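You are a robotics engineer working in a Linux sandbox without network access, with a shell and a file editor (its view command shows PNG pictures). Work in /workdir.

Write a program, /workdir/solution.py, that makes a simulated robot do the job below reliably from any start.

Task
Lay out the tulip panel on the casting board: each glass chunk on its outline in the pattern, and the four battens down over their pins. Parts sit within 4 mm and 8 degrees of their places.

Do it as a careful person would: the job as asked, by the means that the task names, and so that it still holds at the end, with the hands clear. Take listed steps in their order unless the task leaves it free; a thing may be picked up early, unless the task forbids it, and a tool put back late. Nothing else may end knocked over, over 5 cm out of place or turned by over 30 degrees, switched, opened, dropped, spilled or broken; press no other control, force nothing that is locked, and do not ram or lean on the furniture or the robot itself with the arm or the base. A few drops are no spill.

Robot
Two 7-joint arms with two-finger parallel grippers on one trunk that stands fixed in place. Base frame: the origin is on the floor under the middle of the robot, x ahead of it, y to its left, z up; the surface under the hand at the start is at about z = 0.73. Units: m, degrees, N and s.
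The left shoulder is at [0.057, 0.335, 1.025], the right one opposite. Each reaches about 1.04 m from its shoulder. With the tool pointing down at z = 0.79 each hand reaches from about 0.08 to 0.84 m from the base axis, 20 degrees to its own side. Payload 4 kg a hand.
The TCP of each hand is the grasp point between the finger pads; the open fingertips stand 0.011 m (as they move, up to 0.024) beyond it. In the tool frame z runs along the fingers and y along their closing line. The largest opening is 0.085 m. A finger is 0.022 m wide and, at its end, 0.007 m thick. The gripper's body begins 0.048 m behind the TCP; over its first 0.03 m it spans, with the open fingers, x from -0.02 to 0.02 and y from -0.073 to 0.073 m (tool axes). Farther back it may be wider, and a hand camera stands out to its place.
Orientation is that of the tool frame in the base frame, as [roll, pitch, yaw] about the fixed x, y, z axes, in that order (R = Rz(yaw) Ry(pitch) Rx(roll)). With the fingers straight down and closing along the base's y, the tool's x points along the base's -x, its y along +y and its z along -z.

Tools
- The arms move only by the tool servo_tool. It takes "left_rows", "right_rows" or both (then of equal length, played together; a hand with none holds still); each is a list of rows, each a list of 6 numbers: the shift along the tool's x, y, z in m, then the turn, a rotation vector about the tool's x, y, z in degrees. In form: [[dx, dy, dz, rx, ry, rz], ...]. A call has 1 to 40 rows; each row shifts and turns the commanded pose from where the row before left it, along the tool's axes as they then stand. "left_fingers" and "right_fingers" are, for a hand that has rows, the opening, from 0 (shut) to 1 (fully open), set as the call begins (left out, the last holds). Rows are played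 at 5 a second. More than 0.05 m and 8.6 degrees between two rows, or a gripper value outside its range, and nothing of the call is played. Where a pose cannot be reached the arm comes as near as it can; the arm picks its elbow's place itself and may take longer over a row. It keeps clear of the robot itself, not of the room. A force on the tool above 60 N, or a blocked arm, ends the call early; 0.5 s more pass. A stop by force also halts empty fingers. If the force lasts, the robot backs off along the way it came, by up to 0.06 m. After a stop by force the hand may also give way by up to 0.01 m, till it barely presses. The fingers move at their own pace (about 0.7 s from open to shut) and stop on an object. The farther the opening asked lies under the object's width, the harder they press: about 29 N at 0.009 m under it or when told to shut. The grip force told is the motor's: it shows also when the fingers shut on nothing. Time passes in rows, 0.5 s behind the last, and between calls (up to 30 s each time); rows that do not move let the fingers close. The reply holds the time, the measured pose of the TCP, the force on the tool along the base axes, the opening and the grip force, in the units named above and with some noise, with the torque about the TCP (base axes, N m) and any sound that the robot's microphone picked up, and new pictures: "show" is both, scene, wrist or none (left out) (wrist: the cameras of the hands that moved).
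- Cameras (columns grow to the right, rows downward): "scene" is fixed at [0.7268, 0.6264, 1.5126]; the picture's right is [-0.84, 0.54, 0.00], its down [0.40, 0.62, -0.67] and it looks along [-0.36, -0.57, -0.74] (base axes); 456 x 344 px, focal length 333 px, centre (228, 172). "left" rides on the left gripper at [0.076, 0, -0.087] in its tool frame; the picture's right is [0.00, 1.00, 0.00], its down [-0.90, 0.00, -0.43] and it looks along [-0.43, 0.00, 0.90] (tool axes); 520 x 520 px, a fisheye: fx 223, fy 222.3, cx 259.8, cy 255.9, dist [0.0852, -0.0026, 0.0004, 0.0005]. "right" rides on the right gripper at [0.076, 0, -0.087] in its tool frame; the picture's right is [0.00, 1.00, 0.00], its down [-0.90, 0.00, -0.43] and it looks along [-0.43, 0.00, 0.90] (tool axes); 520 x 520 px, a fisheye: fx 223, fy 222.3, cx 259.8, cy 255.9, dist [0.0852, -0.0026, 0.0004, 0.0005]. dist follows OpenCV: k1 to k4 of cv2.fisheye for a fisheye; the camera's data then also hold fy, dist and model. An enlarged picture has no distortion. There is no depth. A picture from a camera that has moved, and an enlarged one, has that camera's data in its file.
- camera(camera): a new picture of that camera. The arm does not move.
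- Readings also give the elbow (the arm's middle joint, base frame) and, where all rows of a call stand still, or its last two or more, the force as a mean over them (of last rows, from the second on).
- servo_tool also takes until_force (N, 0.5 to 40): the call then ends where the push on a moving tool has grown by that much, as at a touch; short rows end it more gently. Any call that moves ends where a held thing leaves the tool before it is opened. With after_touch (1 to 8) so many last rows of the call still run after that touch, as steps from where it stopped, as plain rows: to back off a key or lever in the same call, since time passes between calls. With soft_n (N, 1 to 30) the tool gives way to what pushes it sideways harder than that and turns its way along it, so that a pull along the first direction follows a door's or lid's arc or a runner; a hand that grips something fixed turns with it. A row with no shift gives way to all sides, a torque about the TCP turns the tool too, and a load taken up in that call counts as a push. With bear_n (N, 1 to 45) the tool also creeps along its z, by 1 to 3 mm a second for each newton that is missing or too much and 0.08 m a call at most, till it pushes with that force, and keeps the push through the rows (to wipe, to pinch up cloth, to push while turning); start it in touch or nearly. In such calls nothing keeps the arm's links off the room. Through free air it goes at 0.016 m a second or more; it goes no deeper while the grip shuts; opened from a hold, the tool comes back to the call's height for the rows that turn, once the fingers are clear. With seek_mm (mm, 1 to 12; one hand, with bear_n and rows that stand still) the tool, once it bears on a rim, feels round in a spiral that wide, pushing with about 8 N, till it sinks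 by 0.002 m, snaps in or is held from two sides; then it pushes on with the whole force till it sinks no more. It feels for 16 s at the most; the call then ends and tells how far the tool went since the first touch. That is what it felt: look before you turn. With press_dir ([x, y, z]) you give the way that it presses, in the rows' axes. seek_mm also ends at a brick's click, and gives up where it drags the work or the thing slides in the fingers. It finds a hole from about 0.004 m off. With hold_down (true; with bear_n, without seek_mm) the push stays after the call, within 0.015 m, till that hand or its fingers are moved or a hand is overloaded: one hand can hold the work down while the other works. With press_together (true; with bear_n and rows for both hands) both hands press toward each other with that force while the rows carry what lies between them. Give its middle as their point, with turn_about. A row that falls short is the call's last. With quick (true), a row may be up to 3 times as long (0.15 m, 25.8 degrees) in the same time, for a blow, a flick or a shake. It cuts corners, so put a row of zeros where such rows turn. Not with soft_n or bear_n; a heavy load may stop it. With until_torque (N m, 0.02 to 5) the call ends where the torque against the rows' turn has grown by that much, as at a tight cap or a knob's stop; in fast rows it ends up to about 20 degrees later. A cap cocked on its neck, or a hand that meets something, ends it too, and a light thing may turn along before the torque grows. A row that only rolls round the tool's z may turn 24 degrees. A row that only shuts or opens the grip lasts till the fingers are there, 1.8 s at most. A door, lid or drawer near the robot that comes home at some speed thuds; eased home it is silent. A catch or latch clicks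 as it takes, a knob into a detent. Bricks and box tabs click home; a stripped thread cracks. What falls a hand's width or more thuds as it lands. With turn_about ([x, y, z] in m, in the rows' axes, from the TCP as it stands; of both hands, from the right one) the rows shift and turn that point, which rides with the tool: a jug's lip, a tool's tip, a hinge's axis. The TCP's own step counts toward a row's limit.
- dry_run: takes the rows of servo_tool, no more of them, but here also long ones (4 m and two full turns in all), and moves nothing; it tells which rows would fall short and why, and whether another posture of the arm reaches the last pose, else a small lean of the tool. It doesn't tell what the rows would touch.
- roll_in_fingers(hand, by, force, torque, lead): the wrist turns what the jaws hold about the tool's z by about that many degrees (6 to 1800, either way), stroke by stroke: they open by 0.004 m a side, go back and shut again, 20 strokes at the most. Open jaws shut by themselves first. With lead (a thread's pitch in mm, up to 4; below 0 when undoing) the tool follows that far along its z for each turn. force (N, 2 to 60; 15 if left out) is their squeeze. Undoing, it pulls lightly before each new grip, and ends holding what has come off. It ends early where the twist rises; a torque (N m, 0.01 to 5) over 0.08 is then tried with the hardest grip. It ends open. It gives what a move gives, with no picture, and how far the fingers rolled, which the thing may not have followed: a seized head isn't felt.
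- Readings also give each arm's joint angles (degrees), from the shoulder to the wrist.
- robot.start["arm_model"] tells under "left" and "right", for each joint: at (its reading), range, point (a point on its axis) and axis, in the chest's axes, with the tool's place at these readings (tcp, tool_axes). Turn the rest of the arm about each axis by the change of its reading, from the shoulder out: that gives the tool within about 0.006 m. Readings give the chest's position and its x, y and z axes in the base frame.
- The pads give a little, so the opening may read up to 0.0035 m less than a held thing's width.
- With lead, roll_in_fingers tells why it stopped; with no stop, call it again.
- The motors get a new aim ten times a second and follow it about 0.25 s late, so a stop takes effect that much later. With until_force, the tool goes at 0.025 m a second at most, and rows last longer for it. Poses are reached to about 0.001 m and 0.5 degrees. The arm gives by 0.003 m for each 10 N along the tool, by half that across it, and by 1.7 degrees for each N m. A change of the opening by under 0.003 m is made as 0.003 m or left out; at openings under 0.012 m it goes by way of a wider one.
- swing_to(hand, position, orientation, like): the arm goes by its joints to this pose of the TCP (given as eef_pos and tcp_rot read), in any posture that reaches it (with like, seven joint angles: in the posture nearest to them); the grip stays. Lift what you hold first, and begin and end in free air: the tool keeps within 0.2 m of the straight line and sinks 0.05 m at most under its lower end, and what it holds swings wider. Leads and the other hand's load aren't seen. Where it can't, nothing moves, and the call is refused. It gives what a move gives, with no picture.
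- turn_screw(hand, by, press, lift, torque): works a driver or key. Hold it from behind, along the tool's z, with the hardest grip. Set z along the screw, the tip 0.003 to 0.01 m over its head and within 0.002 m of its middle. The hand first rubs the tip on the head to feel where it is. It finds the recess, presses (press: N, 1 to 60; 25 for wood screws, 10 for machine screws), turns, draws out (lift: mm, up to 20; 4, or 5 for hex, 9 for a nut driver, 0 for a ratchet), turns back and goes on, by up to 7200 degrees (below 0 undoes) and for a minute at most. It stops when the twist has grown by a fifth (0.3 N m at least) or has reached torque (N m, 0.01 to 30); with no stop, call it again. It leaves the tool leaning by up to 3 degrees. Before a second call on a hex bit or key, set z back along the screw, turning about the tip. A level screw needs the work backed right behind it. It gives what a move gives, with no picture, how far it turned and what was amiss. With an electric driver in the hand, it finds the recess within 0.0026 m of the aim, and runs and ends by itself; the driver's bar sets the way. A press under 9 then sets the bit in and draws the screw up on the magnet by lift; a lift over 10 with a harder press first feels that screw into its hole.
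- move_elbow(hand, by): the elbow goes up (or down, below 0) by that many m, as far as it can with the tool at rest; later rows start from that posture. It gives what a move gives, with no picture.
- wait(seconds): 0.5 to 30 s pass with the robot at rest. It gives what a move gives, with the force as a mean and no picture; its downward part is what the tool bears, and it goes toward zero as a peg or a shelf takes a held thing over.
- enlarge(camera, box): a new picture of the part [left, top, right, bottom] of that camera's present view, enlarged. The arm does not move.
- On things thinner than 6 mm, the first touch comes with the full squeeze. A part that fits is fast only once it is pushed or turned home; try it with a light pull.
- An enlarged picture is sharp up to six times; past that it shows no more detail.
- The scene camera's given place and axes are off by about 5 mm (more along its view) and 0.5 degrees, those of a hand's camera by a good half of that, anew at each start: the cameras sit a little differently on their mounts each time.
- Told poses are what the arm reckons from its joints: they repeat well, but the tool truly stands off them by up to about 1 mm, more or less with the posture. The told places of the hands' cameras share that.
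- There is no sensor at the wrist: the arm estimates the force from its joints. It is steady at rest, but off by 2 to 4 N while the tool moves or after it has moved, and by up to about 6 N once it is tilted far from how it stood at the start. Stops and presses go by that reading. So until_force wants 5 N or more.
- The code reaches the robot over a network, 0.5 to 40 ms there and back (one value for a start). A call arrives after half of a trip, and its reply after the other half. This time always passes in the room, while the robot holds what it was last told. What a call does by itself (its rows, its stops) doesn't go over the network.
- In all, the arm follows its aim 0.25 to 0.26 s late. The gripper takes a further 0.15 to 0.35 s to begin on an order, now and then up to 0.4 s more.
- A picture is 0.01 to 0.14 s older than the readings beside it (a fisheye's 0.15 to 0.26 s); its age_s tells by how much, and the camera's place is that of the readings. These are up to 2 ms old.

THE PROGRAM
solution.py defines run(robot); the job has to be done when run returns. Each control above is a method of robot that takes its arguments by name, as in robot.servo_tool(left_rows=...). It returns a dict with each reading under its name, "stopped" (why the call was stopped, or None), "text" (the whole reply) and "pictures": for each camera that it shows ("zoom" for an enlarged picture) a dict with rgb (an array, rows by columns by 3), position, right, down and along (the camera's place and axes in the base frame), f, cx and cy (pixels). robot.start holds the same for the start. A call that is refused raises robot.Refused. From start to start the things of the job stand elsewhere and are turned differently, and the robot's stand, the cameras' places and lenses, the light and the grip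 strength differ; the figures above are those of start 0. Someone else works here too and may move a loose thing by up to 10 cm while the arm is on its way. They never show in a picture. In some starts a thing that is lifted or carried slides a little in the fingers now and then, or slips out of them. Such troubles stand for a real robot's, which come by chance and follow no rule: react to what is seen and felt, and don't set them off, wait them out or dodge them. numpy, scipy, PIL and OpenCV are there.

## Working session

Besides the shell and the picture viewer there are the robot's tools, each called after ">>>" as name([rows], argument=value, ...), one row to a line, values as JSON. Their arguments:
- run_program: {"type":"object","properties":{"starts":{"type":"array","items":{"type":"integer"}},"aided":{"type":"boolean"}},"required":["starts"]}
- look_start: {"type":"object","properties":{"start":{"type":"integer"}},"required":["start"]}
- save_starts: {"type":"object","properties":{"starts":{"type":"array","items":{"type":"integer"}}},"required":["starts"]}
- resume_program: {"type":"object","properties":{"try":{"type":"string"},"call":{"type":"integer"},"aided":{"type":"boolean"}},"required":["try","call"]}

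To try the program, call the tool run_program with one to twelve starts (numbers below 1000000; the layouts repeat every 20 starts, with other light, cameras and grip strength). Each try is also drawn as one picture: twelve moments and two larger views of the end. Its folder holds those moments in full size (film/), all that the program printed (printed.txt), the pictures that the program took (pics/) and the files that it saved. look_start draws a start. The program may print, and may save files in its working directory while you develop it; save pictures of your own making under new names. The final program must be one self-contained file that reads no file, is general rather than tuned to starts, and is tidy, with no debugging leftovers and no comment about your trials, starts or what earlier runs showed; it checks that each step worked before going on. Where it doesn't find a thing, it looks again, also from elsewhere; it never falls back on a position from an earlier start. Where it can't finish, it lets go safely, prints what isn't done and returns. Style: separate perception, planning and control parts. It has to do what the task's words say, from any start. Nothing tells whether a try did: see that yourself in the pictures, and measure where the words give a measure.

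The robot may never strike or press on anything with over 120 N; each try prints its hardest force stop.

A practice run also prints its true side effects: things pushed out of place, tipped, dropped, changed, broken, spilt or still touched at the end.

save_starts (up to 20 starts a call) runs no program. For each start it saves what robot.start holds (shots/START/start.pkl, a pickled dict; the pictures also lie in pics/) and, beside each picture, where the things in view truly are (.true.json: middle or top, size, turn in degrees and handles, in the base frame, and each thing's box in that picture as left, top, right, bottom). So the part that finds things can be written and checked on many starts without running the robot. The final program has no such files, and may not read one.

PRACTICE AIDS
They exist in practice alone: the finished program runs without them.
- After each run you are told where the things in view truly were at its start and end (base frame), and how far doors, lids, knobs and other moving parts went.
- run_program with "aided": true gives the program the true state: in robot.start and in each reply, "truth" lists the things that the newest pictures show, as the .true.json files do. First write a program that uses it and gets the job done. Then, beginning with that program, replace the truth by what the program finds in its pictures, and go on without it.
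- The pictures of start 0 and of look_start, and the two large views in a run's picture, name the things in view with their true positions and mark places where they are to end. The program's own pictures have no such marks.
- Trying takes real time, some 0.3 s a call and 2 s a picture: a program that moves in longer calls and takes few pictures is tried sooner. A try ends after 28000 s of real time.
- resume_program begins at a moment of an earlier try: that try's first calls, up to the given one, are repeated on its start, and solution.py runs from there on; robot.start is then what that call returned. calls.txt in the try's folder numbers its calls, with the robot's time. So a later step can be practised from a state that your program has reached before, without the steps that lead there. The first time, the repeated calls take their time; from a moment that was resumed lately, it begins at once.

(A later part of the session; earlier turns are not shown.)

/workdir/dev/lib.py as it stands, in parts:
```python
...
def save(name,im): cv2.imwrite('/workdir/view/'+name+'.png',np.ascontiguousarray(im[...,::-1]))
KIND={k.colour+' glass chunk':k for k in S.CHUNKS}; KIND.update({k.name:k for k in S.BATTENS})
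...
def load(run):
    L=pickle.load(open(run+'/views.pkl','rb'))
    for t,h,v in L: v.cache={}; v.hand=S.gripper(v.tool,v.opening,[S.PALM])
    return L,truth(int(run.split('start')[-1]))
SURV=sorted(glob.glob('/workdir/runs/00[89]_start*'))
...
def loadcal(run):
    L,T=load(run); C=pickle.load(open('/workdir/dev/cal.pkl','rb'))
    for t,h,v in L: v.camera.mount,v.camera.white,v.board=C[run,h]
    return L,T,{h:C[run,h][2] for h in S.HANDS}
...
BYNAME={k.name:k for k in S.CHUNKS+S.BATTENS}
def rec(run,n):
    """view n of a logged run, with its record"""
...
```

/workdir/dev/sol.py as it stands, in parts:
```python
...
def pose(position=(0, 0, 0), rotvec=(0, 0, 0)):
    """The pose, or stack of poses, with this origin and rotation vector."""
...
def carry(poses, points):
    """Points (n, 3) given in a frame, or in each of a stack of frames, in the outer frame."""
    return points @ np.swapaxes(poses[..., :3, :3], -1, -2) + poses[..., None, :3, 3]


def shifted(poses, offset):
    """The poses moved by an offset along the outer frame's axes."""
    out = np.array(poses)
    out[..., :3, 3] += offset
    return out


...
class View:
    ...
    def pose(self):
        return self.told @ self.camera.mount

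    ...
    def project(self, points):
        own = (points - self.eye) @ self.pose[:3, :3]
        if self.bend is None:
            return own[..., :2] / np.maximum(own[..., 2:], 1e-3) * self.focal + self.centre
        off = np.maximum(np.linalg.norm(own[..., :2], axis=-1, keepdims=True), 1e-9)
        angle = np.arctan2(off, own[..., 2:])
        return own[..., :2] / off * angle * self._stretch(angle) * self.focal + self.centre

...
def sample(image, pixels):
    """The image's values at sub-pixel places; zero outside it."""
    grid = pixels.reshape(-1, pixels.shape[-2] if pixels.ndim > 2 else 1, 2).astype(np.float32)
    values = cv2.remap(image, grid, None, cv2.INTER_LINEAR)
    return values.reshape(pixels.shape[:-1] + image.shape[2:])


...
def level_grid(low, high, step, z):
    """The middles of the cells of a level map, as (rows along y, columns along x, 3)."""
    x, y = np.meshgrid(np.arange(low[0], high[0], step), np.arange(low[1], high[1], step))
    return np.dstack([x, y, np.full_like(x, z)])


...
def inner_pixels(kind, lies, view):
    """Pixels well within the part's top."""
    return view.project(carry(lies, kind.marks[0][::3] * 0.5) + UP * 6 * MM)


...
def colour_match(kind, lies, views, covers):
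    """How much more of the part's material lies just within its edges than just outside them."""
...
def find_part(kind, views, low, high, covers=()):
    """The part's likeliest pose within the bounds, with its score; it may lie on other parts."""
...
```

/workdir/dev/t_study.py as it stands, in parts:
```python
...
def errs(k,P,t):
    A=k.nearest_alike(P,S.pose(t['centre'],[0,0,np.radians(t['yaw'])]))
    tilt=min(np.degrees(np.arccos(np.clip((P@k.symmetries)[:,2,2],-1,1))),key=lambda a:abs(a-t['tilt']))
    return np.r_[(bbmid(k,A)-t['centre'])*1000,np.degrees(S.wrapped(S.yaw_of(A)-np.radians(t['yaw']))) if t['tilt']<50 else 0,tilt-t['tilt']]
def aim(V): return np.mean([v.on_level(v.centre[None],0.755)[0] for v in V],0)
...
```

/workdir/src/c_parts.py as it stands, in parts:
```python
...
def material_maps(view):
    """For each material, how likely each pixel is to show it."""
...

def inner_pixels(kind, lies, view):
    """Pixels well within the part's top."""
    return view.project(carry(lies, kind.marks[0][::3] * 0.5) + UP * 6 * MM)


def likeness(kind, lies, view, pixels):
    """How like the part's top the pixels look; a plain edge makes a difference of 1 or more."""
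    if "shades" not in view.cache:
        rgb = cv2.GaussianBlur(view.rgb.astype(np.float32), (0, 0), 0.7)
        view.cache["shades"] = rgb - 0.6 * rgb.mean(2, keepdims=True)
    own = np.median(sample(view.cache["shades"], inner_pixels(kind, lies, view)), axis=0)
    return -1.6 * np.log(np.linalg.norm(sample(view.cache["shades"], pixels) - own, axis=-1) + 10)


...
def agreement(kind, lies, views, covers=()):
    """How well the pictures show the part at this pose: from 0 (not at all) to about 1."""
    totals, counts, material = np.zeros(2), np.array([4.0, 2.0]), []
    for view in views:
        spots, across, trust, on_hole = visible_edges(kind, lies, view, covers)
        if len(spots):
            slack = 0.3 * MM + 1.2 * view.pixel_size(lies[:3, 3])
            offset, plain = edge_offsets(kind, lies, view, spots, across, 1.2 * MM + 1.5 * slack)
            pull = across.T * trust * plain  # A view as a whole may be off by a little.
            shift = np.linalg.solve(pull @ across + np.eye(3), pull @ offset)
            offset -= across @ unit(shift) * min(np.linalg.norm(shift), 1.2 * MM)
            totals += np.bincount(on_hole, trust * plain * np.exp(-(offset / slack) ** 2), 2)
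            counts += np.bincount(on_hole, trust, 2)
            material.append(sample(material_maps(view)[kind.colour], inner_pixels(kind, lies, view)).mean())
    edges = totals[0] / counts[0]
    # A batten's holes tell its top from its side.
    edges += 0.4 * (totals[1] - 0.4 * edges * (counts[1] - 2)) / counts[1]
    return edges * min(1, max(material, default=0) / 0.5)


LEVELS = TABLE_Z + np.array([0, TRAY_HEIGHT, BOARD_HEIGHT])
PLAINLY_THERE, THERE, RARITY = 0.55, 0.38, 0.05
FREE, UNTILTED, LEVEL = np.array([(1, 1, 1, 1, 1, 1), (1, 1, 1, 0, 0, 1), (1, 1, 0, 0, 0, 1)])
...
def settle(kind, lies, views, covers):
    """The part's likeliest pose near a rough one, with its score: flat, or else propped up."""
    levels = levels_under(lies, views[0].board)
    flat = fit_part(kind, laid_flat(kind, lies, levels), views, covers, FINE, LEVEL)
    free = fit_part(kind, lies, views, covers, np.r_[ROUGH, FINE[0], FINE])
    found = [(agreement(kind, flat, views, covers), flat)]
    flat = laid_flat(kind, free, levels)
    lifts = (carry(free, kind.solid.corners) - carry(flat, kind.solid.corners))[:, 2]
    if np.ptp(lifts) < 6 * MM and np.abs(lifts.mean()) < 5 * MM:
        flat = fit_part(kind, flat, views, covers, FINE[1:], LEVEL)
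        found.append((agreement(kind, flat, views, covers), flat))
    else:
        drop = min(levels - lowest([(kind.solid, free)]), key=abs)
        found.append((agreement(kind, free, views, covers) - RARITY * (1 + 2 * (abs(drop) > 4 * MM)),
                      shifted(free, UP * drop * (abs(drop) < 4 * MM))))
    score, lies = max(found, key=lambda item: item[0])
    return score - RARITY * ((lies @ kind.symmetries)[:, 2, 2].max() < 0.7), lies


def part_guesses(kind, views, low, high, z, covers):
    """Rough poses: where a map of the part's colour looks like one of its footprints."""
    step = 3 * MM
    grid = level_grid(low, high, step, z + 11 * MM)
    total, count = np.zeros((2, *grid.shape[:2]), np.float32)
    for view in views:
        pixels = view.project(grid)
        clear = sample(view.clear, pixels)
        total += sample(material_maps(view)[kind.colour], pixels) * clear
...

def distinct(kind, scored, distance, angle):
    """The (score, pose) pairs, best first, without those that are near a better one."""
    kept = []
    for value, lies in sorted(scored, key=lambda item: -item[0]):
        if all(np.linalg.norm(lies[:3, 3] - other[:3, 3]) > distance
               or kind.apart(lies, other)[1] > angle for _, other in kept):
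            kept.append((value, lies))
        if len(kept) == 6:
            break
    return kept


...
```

```bash
cd /workdir/dev; cat > t_survey.py <<'E'
from t_study import *
import itertools
E=[];SC=[];AB=[];T=[]
def surveys(run):
    N=len(glob.glob(f'{run}/views/*'))
    V=[rec(run,n) for n in range(1,min(N,20)+1)]
    for key,g in itertools.groupby(V,lambda v:(v.d['hand'],v.d['stack'][-1:])):
        if key[1]==['survey']: g=list(g); yield g,[t for v in g for t in v.d['truth']]
def old(run):
    L,Tr,B=loadcal(run)
    for h in S.HANDS:
        V=[v for t,hh,v in L if hh==h and 'surv' in str(t)]
        if V: yield V,Tr
for run in sum([sorted(glob.glob('/workdir/runs/'+a+'*')) for a in sys.argv[1:]],[]):
    for V,Tr in (surveys(run) if os.path.exists(run+'/views') else old(run)):
        c=aim(V); cov=[]; t0=time.time()
        for k in S.CHUNKS+[b for b in S.BATTENS for _ in 'ab']:
            sc,P=S.find_part(k,V,c[:2]-0.24,c[:2]+0.24,cov)
            ts=[t for t in Tr if KIND.get(t['name']) is k and np.abs(np.array(t['centre'])-c)[:2].max()<0.24]
            if sc>S.THERE: cov.append((k.solid,P))
            if not ts:
                AB.append(sc)
                if sc>0.25: print(run[-11:],k.name,f'ABSENT {sc:.2f}',P[:3,3])
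                continue
            if P is None: print(run[-11:],k.name,'NONE',np.array(ts[0]['centre'])-c); continue
            t=min(ts,key=lambda t:np.linalg.norm(P[:3,3]-t['centre'])); e=errs(k,P,t); bad=(np.abs(e)>[3,3,2,5,4]).any()
            if bad or sc<0.5: print(run[-11:],k.name,f'{sc:.2f} t{t["tilt"]}',e.round(1),'BAD'*bool(bad),np.array(t['centre'])-c)
            E.append(e); SC.append(sc)
        T.append(time.time()-t0)
print(len(E),'mad',np.median(np.abs(E-np.median(E,0)),0),'scores',np.percentile(SC,[0,10,50,90]),'absent',np.percentile(AB,[50,90,100]),'time',np.mean(T))
E
cat t_find.py | head -12; python - <<'E'
from lib import *
L,T=load(SURV[3]); print([(t,h) for t,h,v in L])
E
```

```text
from lib import *
def tilt(P): return np.degrees(np.arccos(np.clip(P[2,2],-1,1)))
def bbmid(k,P):
    o=k.solid.outline; mid=(o.min(0)+o.max(0))/2; return S.carry(P,np.array([[*mid,0]]))[0]
def cmp(k,P,T):
    c=bbmid(k,P); ts=[t for t in T if KIND.get(t['name']) is k]; t=min(ts,key=lambda t:np.linalg.norm(c-t['centre']))
    A=k.nearest_alike(P,true_pose(t)); dy=np.degrees(S.wrapped(S.yaw_of(A)-np.radians(t['yaw'])))
    return (bbmid(k,A)-t['centre'])*1000,dy,tilt(A),t['tilt']
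if __name__=='__main__':
  OUT={}
  for run in [r for r in SURV if len(sys.argv)<2 or r.split('start')[1] in sys.argv[1:]]:
    L,T,B=loadcal(run); t0=time.time(); lines=[]; E=[]; sc=[]
[('board', 'right'), ('boardraw', 'right'), ('board', 'right'), ('board', 'right'), ('board', 'right'), ('survey', 'right'), ('survey', 'right'), ('survey', 'right'), ('close:short batten', 'right'), ('close:short battenraw', 'right'), ('close:short batten', 'right'), ('close:short battenraw', 'right'), ('board', 'left'), ('boardraw', 'left'), ('board', 'left'), ('board', 'left'), ('board', 'left'), ('survey', 'left'), ('survey', 'left'), ('survey', 'left'), ('close:pink glass chunk', 'left'), ('close:cream glass chunk', 'left'), ('close:yellow glass chunk', 'left'), ('close:red glass chunk', 'left')]
```

```bash
cd /workdir/dev; sed -i "s/'surv' in str(t)/t=='survey'/" t_survey.py; (timeout 560 python t_survey.py 011 015_start4[58] 015_start5 > /tmp/a.txt 2>&1 & timeout 560 python t_survey.py 008 009 > /tmp/b.txt 2>&1; wait); cat /tmp/a.txt /tmp/b.txt
```

```text
(no output)
```

```bash
cd /workdir/dev; cat > t1.py <<'E'
from t_study import *
import cProfile,pstats
V=[rec('011_start1',n) for n in (12,13,14)]; c=aim(V)
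def go():
    cov=[]
    for k in S.CHUNKS+[b for b in S.BATTENS for _ in 'ab']:
        t0=time.time(); sc,P=S.find_part(k,V,c[:2]-0.24,c[:2]+0.24,cov); print(k.name,len(k.rests),len(k.marks[0]),round(sc,2),round(time.time()-t0,1))
        if sc>S.THERE: cov.append((k.solid,P))
cProfile.run('go()','/tmp/p'); pstats.Stats('/tmp/p').sort_stats('cumtime').print_stats(22)
E
python t1.py | cut -c1-130; echo $OMP_NUM_THREADS; nproc
```

```text
pink chunk 7 183 0.67 4.7
orange chunk 7 183 0.89 3.8
red chunk 4 207 0.72 2.3
blue chunk 6 198 0.91 3.0
yellow chunk 3 152 0.7 1.5
cream chunk 4 204 0.52 4.9
green chunk 5 225 0.82 3.1
teal chunk 5 229 0.87 3.1
brown chunk 4 205 0.83 2.6
purple chunk 5 213 0.79 3.0
long batten 2 204 0 4.0
long batten 2 204 0 4.1
short batten 2 204 0 3.2
short batten 2 204 0 3.2
Fri Dec 25 09:03:23 2026    /tmp/p

         4659174 function calls (4659166 primitive calls) in 46.539 seconds

   Ordered by: cumulative time
   List reduced from 268 to 22 due to restriction <22>

   ncalls  tottime  percall  cumtime  percall filename:lineno(function)
        1    0.000    0.000   46.539   46.539 {built-in method builtins.exec}
        1    0.000    0.000   46.539   46.539 <string>:1(<module>)
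        1    0.001    0.001   46.539   46.539 /workdir/dev/t1.py:4(go)
       14    0.006    0.000   46.538    3.324 /workdir/dev/sol.py:850(find_part)
       19    0.571    0.030   33.690    1.773 /workdir/dev/sol.py:801(part_guesses)
     2580   30.276    0.012   30.276    0.012 {filter2D}
      490    0.558    0.001   10.735    0.022 /workdir/dev/sol.py:736(fit_part)
       66    0.006    0.000    7.650    0.116 /workdir/dev/sol.py:782(settle)
     5796    0.822    0.000    6.294    0.001 /workdir/dev/sol.py:641(visible_edges)
     4860    0.728    0.000    3.829    0.001 /workdir/dev/sol.py:679(edge_offsets)
     5796    0.202    0.000    3.288    0.001 /workdir/dev/sol.py:419(hidden)
    25515    1.450    0.000    2.046    0.000 /workdir/dev/sol.py:151(hides)
     2592    0.129    0.000    1.140    0.000 /workdir/dev/sol.py:670(likeness)
    19554    1.002    0.000    1.134    0.000 /workdir/dev/sol.py:342(project)
       89    0.009    0.000    1.074    0.012 /workdir/dev/sol.py:838(distinct)
      312    0.039    0.000    1.068    0.003 /workdir/dev/sol.py:698(colour_match)
     2175    0.003    0.000    1.057    0.000 {built-in method builtins.all}
     7011    0.023    0.000    1.056    0.000 /workdir/dev/sol.py:842(<genexpr>)
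     2950    0.012    0.000    0.997    0.000 /workdir/dev/sol.py:257(apart)
   114814    0.973    0.000    0.973    0.000 {method 'reduce' of 'numpy.ufunc' objects}
      132    0.034    0.000    0.950    0.007 /workdir/dev/sol.py:710(agreement)



2
```

```bash
cd /workdir; python - <<'E'
s=open('src/c_parts.py').read()
a=s.index('def part_guesses'); b=s.index('def distinct')
s=s[:a]+'''def material_from_above(kind, views, grid, covers):
    """A map of how likely the cells of a level grid are to be of the part's material."""
    total, count = np.zeros((2, *grid.shape[:2]), np.float32)
    for view in views:
        pixels = view.project(grid)
        clear = sample(view.clear, pixels)
        total += sample(material_maps(view)[kind.colour], pixels) * clear
        count += clear
    for solid, lies in covers:
        corners = (carry(lies, solid.corners) - grid[0, 0])[:, :2] / MAP_STEP
        hull = cv2.convexHull(np.round(corners).astype(np.int32))
        cv2.polylines(cv2.fillConvexPoly(total, hull, 0), [hull], True, 0, 3)
    return total / (count + 0.7)


def part_guesses(kind, views, low, high, floor, covers):
    """Rough poses: where a map of the part's material looks like one of its footprints."""
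    grid = level_grid(low, high, MAP_STEP, floor + 11 * MM)
    seen = material_from_above(kind, views, grid, covers)
    dense = cv2.blur(seen, (5, 5))
    if dense.max() < 0.2:
        return []
    half = int(kind.radius / MAP_STEP) + 5
    left, top, width, height = cv2.boundingRect(np.uint8(dense > 0.55 * dense.max()))
    grid = grid[top:top + height, left:left + width]
    seen = np.pad(seen, half)[top:top + height + 2 * half, left:left + width + 2 * half]
    guesses = []
    for rest in kind.rests:
        found = []
        for yaw in np.arange(0, 180 if kind.is_batten else 360, 3 if kind.is_batten else 12) * DEG:
            lies = pose(rotvec=UP * yaw) @ rest
            corners = carry(lies, kind.solid.corners)[:, :2] / MAP_STEP + half
            inside = np.zeros((2 * half + 1,) * 2, np.float32)
            hull = cv2.convexHull(np.round(corners * 8).astype(np.int32))
            cv2.fillConvexPoly(inside, hull, 1, shift=3)
            ring = cv2.dilate(inside, np.ones((9, 9))) - cv2.dilate(inside, np.ones((3, 3)))
            match = cv2.matchTemplate(seen, inside / inside.sum() - ring / ring.sum(), cv2.TM_CCORR)
            for _ in range(3):
                row, column = np.unravel_index(match.argmax(), match.shape)
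                found.append((match[row, column], shifted(lies, [*grid[row, column, :2], floor])))
                match[max(0, row - 10):row + 11, max(0, column - 10):column + 11] = -1
        guesses += distinct(kind, found, 20 * MM, 60 * DEG)
    return [lies for match, lies in guesses if match > 0.1]


'''+s[b:]
s=s.replace("PLAINLY_THERE, THERE","MAP_STEP = 3 * MM\nPLAINLY_THERE, THERE")
open('src/c_parts.py','w').write(s)
E
cd dev; python t1.py | cut -c1-130 | head -30;  (timeout 500 python -u t_survey.py 011 015_start4[58] 015_start5 > /tmp/a.txt 2>&1 & timeout 500 python -u t_survey.py 008 009 > /tmp/b.txt 2>&1; wait); cat /tmp/a.txt /tmp/b.txt
```

```text
pink chunk 7 183 0.67 2.1
orange chunk 7 183 0.89 1.7
red chunk 4 207 0.72 1.3
blue chunk 6 198 0.91 1.9
yellow chunk 3 152 0.7 0.9
cream chunk 4 204 0.52 3.2
green chunk 5 225 0.82 1.7
teal chunk 5 229 0.87 1.8
brown chunk 4 205 0.83 1.9
purple chunk 5 213 0.79 2.2
long batten 2 204 0 0.0
long batten 2 204 0 0.0
short batten 2 204 0 0.0
short batten 2 204 0 0.0
Fri Dec 25 09:04:05 2026    /tmp/p

         4514492 function calls (4514484 primitive calls) in 18.806 seconds

   Ordered by: cumulative time
   List reduced from 271 to 22 due to restriction <22>

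   ncalls  tottime  percall  cumtime  percall filename:lineno(function)
        1    0.000    0.000   18.806   18.806 {built-in method builtins.exec}
        1    0.000    0.000   18.806   18.806 <string>:1(<module>)
        1    0.000    0.000   18.806   18.806 /workdir/dev/t1.py:4(go)
       14    0.005    0.000   18.805    1.343 /workdir/dev/sol.py:859(find_part)
      489    0.549    0.001   10.846    0.022 /workdir/dev/sol.py:737(fit_part)
       66    0.005    0.000    7.370    0.112 /workdir/dev/sol.py:783(settle)
     5787    0.822    0.000    6.569    0.001 /workdir/dev/sol.py:641(visible_edges)
       19    0.203    0.011    5.789    0.305 /workdir/dev/sol.py:817(part_guesses)
/011_start0 brown chunk ABSENT 0.34 [ 0.46 -0.3   0.76]
/011_start0 pink chunk 0.74 t30 [  -0.2   -1.    -1.2 -130.2  111.8] BAD [ 0.16  0.16 -0.01]
/011_start0 cream chunk 0.49 t0 [-0.6  0.2  0.  -0.7  0. ]  [-0.11 -0.02 -0.  ]
/011_start1 cream chunk ABSENT 0.46 [ 0.57 -0.16  0.74]
/011_start1 brown chunk ABSENT 0.30 [ 0.54 -0.34  0.76]
015_start45 cream chunk ABSENT 0.35 [ 0.32 -0.43  0.74]
015_start45 brown chunk ABSENT 0.47 [ 0.47 -0.29  0.75]
015_start45 purple chunk 0.57 t90 [-3.5 -0.3  0.5  0.   0. ] BAD [-0.12  0.19 -0.01]
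015_start48 cream chunk ABSENT 0.47 [ 0.51 -0.37  0.75]
015_start48 brown chunk ABSENT 0.37 [ 0.55 -0.29  0.75]
015_start48 long batten 0.63 t0 [ 42.2 -50.6   0.    0.2   0. ] BAD [ 0.    0.11 -0.  ]
015_start48 short batten 0.71 t0 [ 55.6 -51.3   0.    0.1   0. ] BAD [-0.    0.06 -0.  ]
015_start48 purple chunk 0.60 t23 [-4.6  4.5 -4.3  8.   2.1] BAD [-0.15  0.16 -0.01]
015_start50 brown chunk ABSENT 0.43 [ 0.48 -0.4   0.76]
015_start50 cream chunk 0.49 t0 [-0.6  0.8  0.   0.1  0. ]  [-0.13 -0.02 -0.  ]
015_start53 brown chunk ABSENT 0.41 [ 0.59 -0.33  0.75]
015_start53 teal chunk 0.74 t0 [-1.   3.1  0.   0.3  0. ] BAD [ 0.08  0.02 -0.  ]
015_start55 cream chunk ABSENT 0.41 [ 0.33 -0.65  0.75]
015_start55 brown chunk ABSENT 0.29 [ 0.5  -0.35  0.76]
015_start55 orange chunk 0.44 t0 [ 1.1 -0.1  0.  -0.2  0. ]  [-0.1  -0.06 -0.  ]
98 mad [0.69 0.49 0.   0.22 0.  ] scores [0.44 0.6  0.79 1.12] absent [0.   0.29 0.47] time 11.768552592822484
/008_start0 yellow chunk 0.56 t0 [-1.4  0.5  0.  -7.4  0. ] BAD [ 0.02 -0.05 -0.  ]
/008_start0 cream chunk 0.45 t0 [-2.  -0.4  0.  -0.4  0. ]  [-0.11 -0.03 -0.  ]
/008_start0 purple chunk 0.79 t11 [ -2.4  -0.7   3.   -0.8 -11. ] BAD [-0.11  0.15 -0.01]
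/008_start0 cream chunk ABSENT 0.29 [ 0.56 -0.41  0.74]
/008_start0 brown chunk ABSENT 0.44 [ 0.48 -0.35  0.76]
/008_start3 yellow chunk 0.61 t0 [ 0.5  1.2  0.  -8.   0. ] BAD [-0.01  0.01 -0.  ]
/008_start3 cream chunk ABSENT 0.41 [ 0.29 -0.31  0.74]
/008_start3 brown chunk ABSENT 0.39 [ 0.41 -0.19  0.75]
009_start22 cream chunk ABSENT 0.44 [ 0.48 -0.37  0.75]
009_start22 brown chunk ABSENT 0.46 [ 0.56 -0.35  0.76]
009_start22 long batten 0.74 t0 [ -21.  -100.     0.    16.1    0. ] BAD [ 0.02 -0.02 -0.  ]
009_start22 short batten 0.85 t0 [ 44.7 -49.7   0.   -0.1   0. ] BAD [ 0.02  0.03 -0.  ]
009_start24 yellow chunk ABSENT 0.37 [ 0.51 -0.51  0.75]
009_start24 cream chunk ABSENT 0.28 [ 0.36 -0.46  0.74]
009_start24 brown chunk ABSENT 0.42 [ 0.46 -0.34  0.75]
009_start25 brown chunk ABSENT 0.47 [ 0.46 -0.35  0.75]
009_start25 short batten 1.02 t13 [-0.2 -1.  -0.4  0.  -4.1] BAD [ 0.08 -0.08 -0.01]
009_start30 pink chunk 0.86 t34 [-0.3 -0.9 -0.2  1.3 -4.1] BAD [ 0.14  0.14 -0.01]
009_start30 cream chunk 0.47 t0 [-0.8 -0.9  0.  -0.7  0. ]  [-0.13 -0.03 -0.  ]
009_start30 cream chunk ABSENT 0.31 [ 0.45 -0.58  0.75]
009_start30 brown chunk ABSENT 0.41 [ 0.49 -0.4   0.75]
009_start31 cream chunk 0.47 t0 [-1.   0.4  0.  -0.3  0. ]  [-0.08 -0.03 -0.  ]
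009_start31 brown chunk ABSENT 0.45 [ 0.43 -0.3   0.76]
009_start33 brown chunk ABSENT 0.45 [ 0.57 -0.34  0.76]
009_start35 cream chunk ABSENT 0.25 [ 0.35 -0.41  0.74]
009_start35 brown chunk ABSENT 0.46 [ 0.52 -0.35  0.75]
009_start35 short batten 0.92 t22 [-0.5 -1.  -0.8  0.1 -6. ] BAD [ 0.03 -0.07 -0.01]
009_start37 cream chunk ABSENT 0.39 [ 0.39 -0.37  0.75]
009_start37 short batten 1.05 t9 [-0.1 -2.  -1.3 -0.3 -4.5] BAD [ 0.06 -0.1  -0.01]
140 mad [0.64 0.71 0.   0.27 0.  ] scores [0.45 0.63 0.82 1.13] absent [0.   0.29 0.47] time 12.417896151542664
```

```bash
cd /workdir/dev; cat > t1.py <<'E'
from t_study import *
import itertools
exec(open('t_survey.py').read().split('for run in sum')[0].split('T=[]')[1])
k0=[BYNAME['cream chunk'],BYNAME['brown chunk'],BYNAME['yellow chunk'],BYNAME['orange chunk'],BYNAME['pink chunk']]
for run in sum([sorted(glob.glob('/workdir/runs/'+a+'*')) for a in sys.argv[1:]],[]):
    for V,Tr in (surveys(run) if os.path.exists(run+'/views') else old(run)):
        c=aim(V); line=[]
        for k in k0:
            sc,P=S.find_part(k,V,c[:2]-0.24,c[:2]+0.24,[])
            if sc>0.2:
                inner=[S.sample(S.material_maps(v)[k.colour],S.inner_pixels(k,P,v)).mean() for v in V]
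                line.append(f"{k.colour[:3]} {sc:.2f} m{S.colour_match(k,P,V,()):.2f} i{np.mean(inner):.2f}")
        print(run[-7:],'FALSE' if c[1]<0 else 'true ',' | '.join(line))
E
(timeout 500 python -u t1.py 011 015_start4[58] 015_start5 > /tmp/a.txt 2>&1 & timeout 500 python -u t1.py 009 > /tmp/b.txt 2>&1; wait); cat /tmp/a.txt /tmp/b.txt | sort -k2,2 -s
```

```text
_start0 FALSE bro 0.34 m0.21 i0.37
_start1 FALSE cre 0.46 m0.13 i0.22 | bro 0.30 m0.17 i0.37
start45 FALSE cre 0.35 m0.14 i0.41 | bro 0.47 m0.17 i0.45
start48 FALSE cre 0.47 m0.12 i0.36 | bro 0.37 m0.17 i0.38
start50 FALSE bro 0.43 m0.25 i0.39
start53 FALSE bro 0.41 m0.17 i0.43
start55 FALSE cre 0.41 m0.14 i0.18 | bro 0.29 m0.14 i0.30
start22 FALSE cre 0.44 m0.12 i0.21 | bro 0.46 m0.20 i0.35
start24 FALSE cre 0.28 m0.09 i0.25 | bro 0.42 m0.17 i0.34 | yel 0.37 m-0.10 i0.17
start25 FALSE cre 0.24 m0.10 i0.31 | bro 0.47 m0.11 i0.40
start30 FALSE cre 0.31 m0.14 i0.15 | bro 0.41 m0.08 i0.46
start31 FALSE cre 0.21 m0.11 i0.13 | bro 0.45 m0.21 i0.40
start33 FALSE cre 0.21 m0.14 i0.12 | bro 0.45 m0.24 i0.34
start35 FALSE cre 0.25 m0.15 i0.28 | bro 0.46 m0.09 i0.35
start37 FALSE cre 0.39 m0.01 i0.18 | bro 0.21 m0.23 i0.33
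_start0 true  cre 0.49 m0.85 i0.84 | bro 0.75 m0.73 i0.96 | yel 0.58 m0.92 i0.88 | ora 0.69 m0.86 i0.99 | pin 0.74 m0.91 i0.92
_start1 true  cre 0.52 m0.88 i0.97 | bro 0.83 m0.60 i0.81 | yel 0.70 m0.94 i1.00 | ora 0.89 m0.88 i0.98 | pin 0.67 m0.93 i1.00
start45 true  cre 0.56 m0.92 i0.98 | bro 0.82 m0.67 i0.82 | yel 0.72 m0.94 i1.00 | ora 0.82 m0.87 i0.99 | pin 0.71 m0.94 i1.00
start48 true  cre 0.60 m0.83 i0.90 | bro 0.72 m0.50 i0.71 | yel 0.68 m0.93 i1.00 | ora 0.77 m0.83 i0.83 | pin 0.58 m0.94 i1.00
start50 true  cre 0.49 m0.83 i0.81 | bro 0.87 m0.82 i0.97 | yel 0.72 m0.94 i1.00 | ora 0.82 m0.82 i0.83 | pin 0.83 m0.96 i1.00
start53 true  cre 0.57 m0.88 i0.88 | bro 0.79 m0.74 i0.96 | yel 0.68 m0.95 i1.00 | ora 0.62 m0.77 i0.90 | pin 0.85 m0.94 i1.00
start55 true  cre 0.60 m0.91 i0.97 | bro 0.80 m0.77 i0.87 | yel 0.66 m0.94 i0.89 | ora 0.44 m0.85 i0.80 | pin 0.85 m0.93 i0.85
start22 true  cre 0.50 m0.74 i0.77 | bro 0.86 m0.49 i0.82 | yel 0.69 m0.86 i1.00 | ora 0.76 m0.81 i0.96 | pin 0.79 m0.87 i1.00
start24 true  cre 0.59 m0.82 i0.98 | bro 0.87 m0.66 i0.85 | yel 0.69 m0.88 i0.85 | ora 0.84 m0.87 i0.97 | pin 0.85 m0.94 i1.00
start25 true  cre 0.65 m0.86 i0.98 | bro 0.87 m0.67 i0.82 | yel 0.78 m0.93 i1.00 | ora 0.90 m0.90 i0.98 | pin 0.75 m0.90 i1.00
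start30 true  cre 0.47 m0.79 i0.79 | bro 0.85 m0.59 i0.95 | yel 0.71 m0.92 i1.00 | ora 0.77 m0.80 i0.86 | pin 0.86 m0.92 i1.00
start31 true  cre 0.47 m0.79 i0.96 | bro 0.77 m0.48 i0.85 | yel 0.70 m0.91 i1.00 | ora 0.78 m0.76 i0.95 | pin 0.81 m0.92 i1.00
start33 true  cre 0.51 m0.78 i0.93 | bro 0.80 m0.49 i0.96 | yel 0.60 m0.88 i1.00 | ora 0.59 m0.69 i0.98 | pin 0.84 m0.90 i1.00
start35 true  cre 0.57 m0.84 i0.98 | bro 0.78 m0.64 i0.87 | yel 0.68 m0.89 i0.89 | ora 0.70 m0.66 i0.88 | pin 0.88 m0.90 i1.00
start37 true  cre 0.64 m0.77 i0.95 | bro 0.83 m0.47 i0.74 | yel 0.72 m0.92 i1.00 | ora 0.56 m0.68 i0.76 | pin 0.77 m0.87 i1.00
```

```bash
cd /workdir; python - <<'E'
s=open('src/c_parts.py').read()
s=s.replace("    totals, counts, material = np.zeros(2), np.array([4.0, 2.0]), []\n","    totals, counts = np.zeros(2), np.array([4.0, 2.0])\n")
s=s.replace("            material.append(sample(material_maps(view)[kind.colour], inner_pixels(kind, lies, view)).mean())\n","")
s=s.replace("    return edges * min(1, max(material, default=0) / 0.5)","    return edges * np.clip(colour_match(kind, lies, views, covers) / 0.45, 0, 1)")
a=s.index('def inner_pixels'); b=s.index('def likeness')
s=s[:a]+s[b:]
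s=s.replace('''    own = np.median(sample(view.cache["shades"], inner_pixels(kind, lies, view)), axis=0)
''','''    inner = view.project(carry(lies, kind.marks[0][::3] * 0.5) + UP * 6 * MM)
    own = np.median(sample(view.cache["shades"], inner), axis=0)
''')
s=s.replace("    return score - RARITY * ((lies @ kind.symmetries)[:, 2, 2].max() < 0.7), lies","    return score - RARITY * (1 - (lies @ kind.symmetries)[:, 2, 2].max()), lies")
open('src/c_parts.py','w').write(s)
E
cd dev; python -c "import lib"; (python t_study.py 011_start1 > /tmp/a.txt & python t_study.py 011_start0 015_start4[58] 015_start5 > /tmp/b.txt; wait); cat /tmp/a.txt /tmp/b.txt | grep -v "ABSENT 0.0"; for r in 0 1; do grep "NO board" ../runs/011_start$r/log.txt | awk '{print $(NF-9) $(NF-8) $(NF-7) $(NF-6)}' | grep -o "v[0-9]*" | tr '\n' ' '; echo; grep "  board" ../runs/011_start$r/log.txt | grep -o "v[0-9]*" | tr '\n' ' ' ; echo; done
```

```text
011_start1 long batten [259, 260] ABSENT 1.11
58 median [-0.34 -0.01  0.    0.07  0.  ] mad [0.43 0.29 0.   0.21 0.  ] scores [0.63 0.7  0.82 1.07] time 2.012205496430397
011_start0 yellow chunk [37, 38] 0.59 t0 [-1.  -0.3  0.  -0.2  0. ] 
011_start0 yellow chunk [40, 41] 0.59 t0 [-1.1 -0.   0.  -0.3  0. ] 
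011_start0 cream chunk [45, 46] 0.56 t0 [-0.8 -0.5  0.  -0.7  0. ] 
011_start0 purple chunk [80, 81] 0.59 t11 [-1.  -0.3 -0.  -0.3 -0.5] 
011_start0 yellow chunk [270, 271] 0.53 t0 [ 0.3 -0.7  0.   0.6  0. ] 
015_start45 cream chunk [23, 24] 0.57 t0 [-0.9  1.4  0.   0.   0. ] 
015_start53 green chunk [15, 16] 0.74 t0 [-1.   2.2 -0.  -0.1  0. ] BAD
81 median [-0.2   0.19  0.   -0.16  0.  ] mad [0.67 0.54 0.   0.22 0.  ] scores [0.53 0.65 0.76 1.02] time 1.8247598777582617
v63 v66 v69 v72 v120 v135 v138 v141 v144 v155 v158 v161 v164 v170 v173 v176 v179 v185 v188 v191 v194 v200 v203 v206 v209 v215 v218 v221 v224 v230 v233 v236 v239 v245 v248 v251 v254 v257 v265 
v18 v19 v25 v26 v30 v31 v35 v36 v43 v44 v48 v49 v53 v54 v58 v59 v78 v79 v83 v84 v85 v86 v92 v93 v97 v98 v107 v108 v115 v116 v123 v124 v128 v129 v130 v131 v150 v151 v258 v264 
v131 v241 v247 v254 v258 v266 v273 v283 v290 v291 
v18 v19 v25 v26 v30 v31 v35 v36 v40 v41 v45 v46 v50 v51 v55 v56 v60 v61 v65 v66 v88 v89 v126 v127 v138 v139 v158 v159 v163 v164 v218 v219 v223 v224 v225 v226 v230 v231 v235 v236 v240 v257 v286 v287 
```

```bash
cd /workdir/dev; cat > t1.py <<'E'
from t_study import *
ims=[]
for run,n in (('011_start0',79),('011_start0',108),('011_start0',120),('011_start0',264),('011_start0',265),('011_start1',241),('011_start1',290),('011_start1',236)):
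    v=rec(run,n); print(run,n,v.d['stack'],v.rgb.shape,v.focal); ims.append(cv2.resize(v.rgb,(460,460),interpolation=cv2.INTER_AREA))
save('a',grid(ims,4))
E
python t1.py
```

```text
011_start0 79 ['lay', 'check'] (520, 520, 3) [295.3 295.3]
011_start0 108 ['inspect'] (520, 520, 3) [329.2 329.2]
011_start0 120 ['lay', 'put_home'] (520, 520, 3) [223.  222.3]
011_start0 264 ['lay', 'put_home'] (520, 520, 3) [223.  222.3]
011_start0 265 ['lay', 'check'] (520, 520, 3) [295.3 295.3]
011_start1 241 ['lay', 'check'] (520, 520, 3) [295.3 295.3]
011_start1 290 ['inspect'] (520, 520, 3) [329.2 329.2]
011_start1 236 ['lay', 'check'] (520, 520, 3) [295.3 295.3]
```

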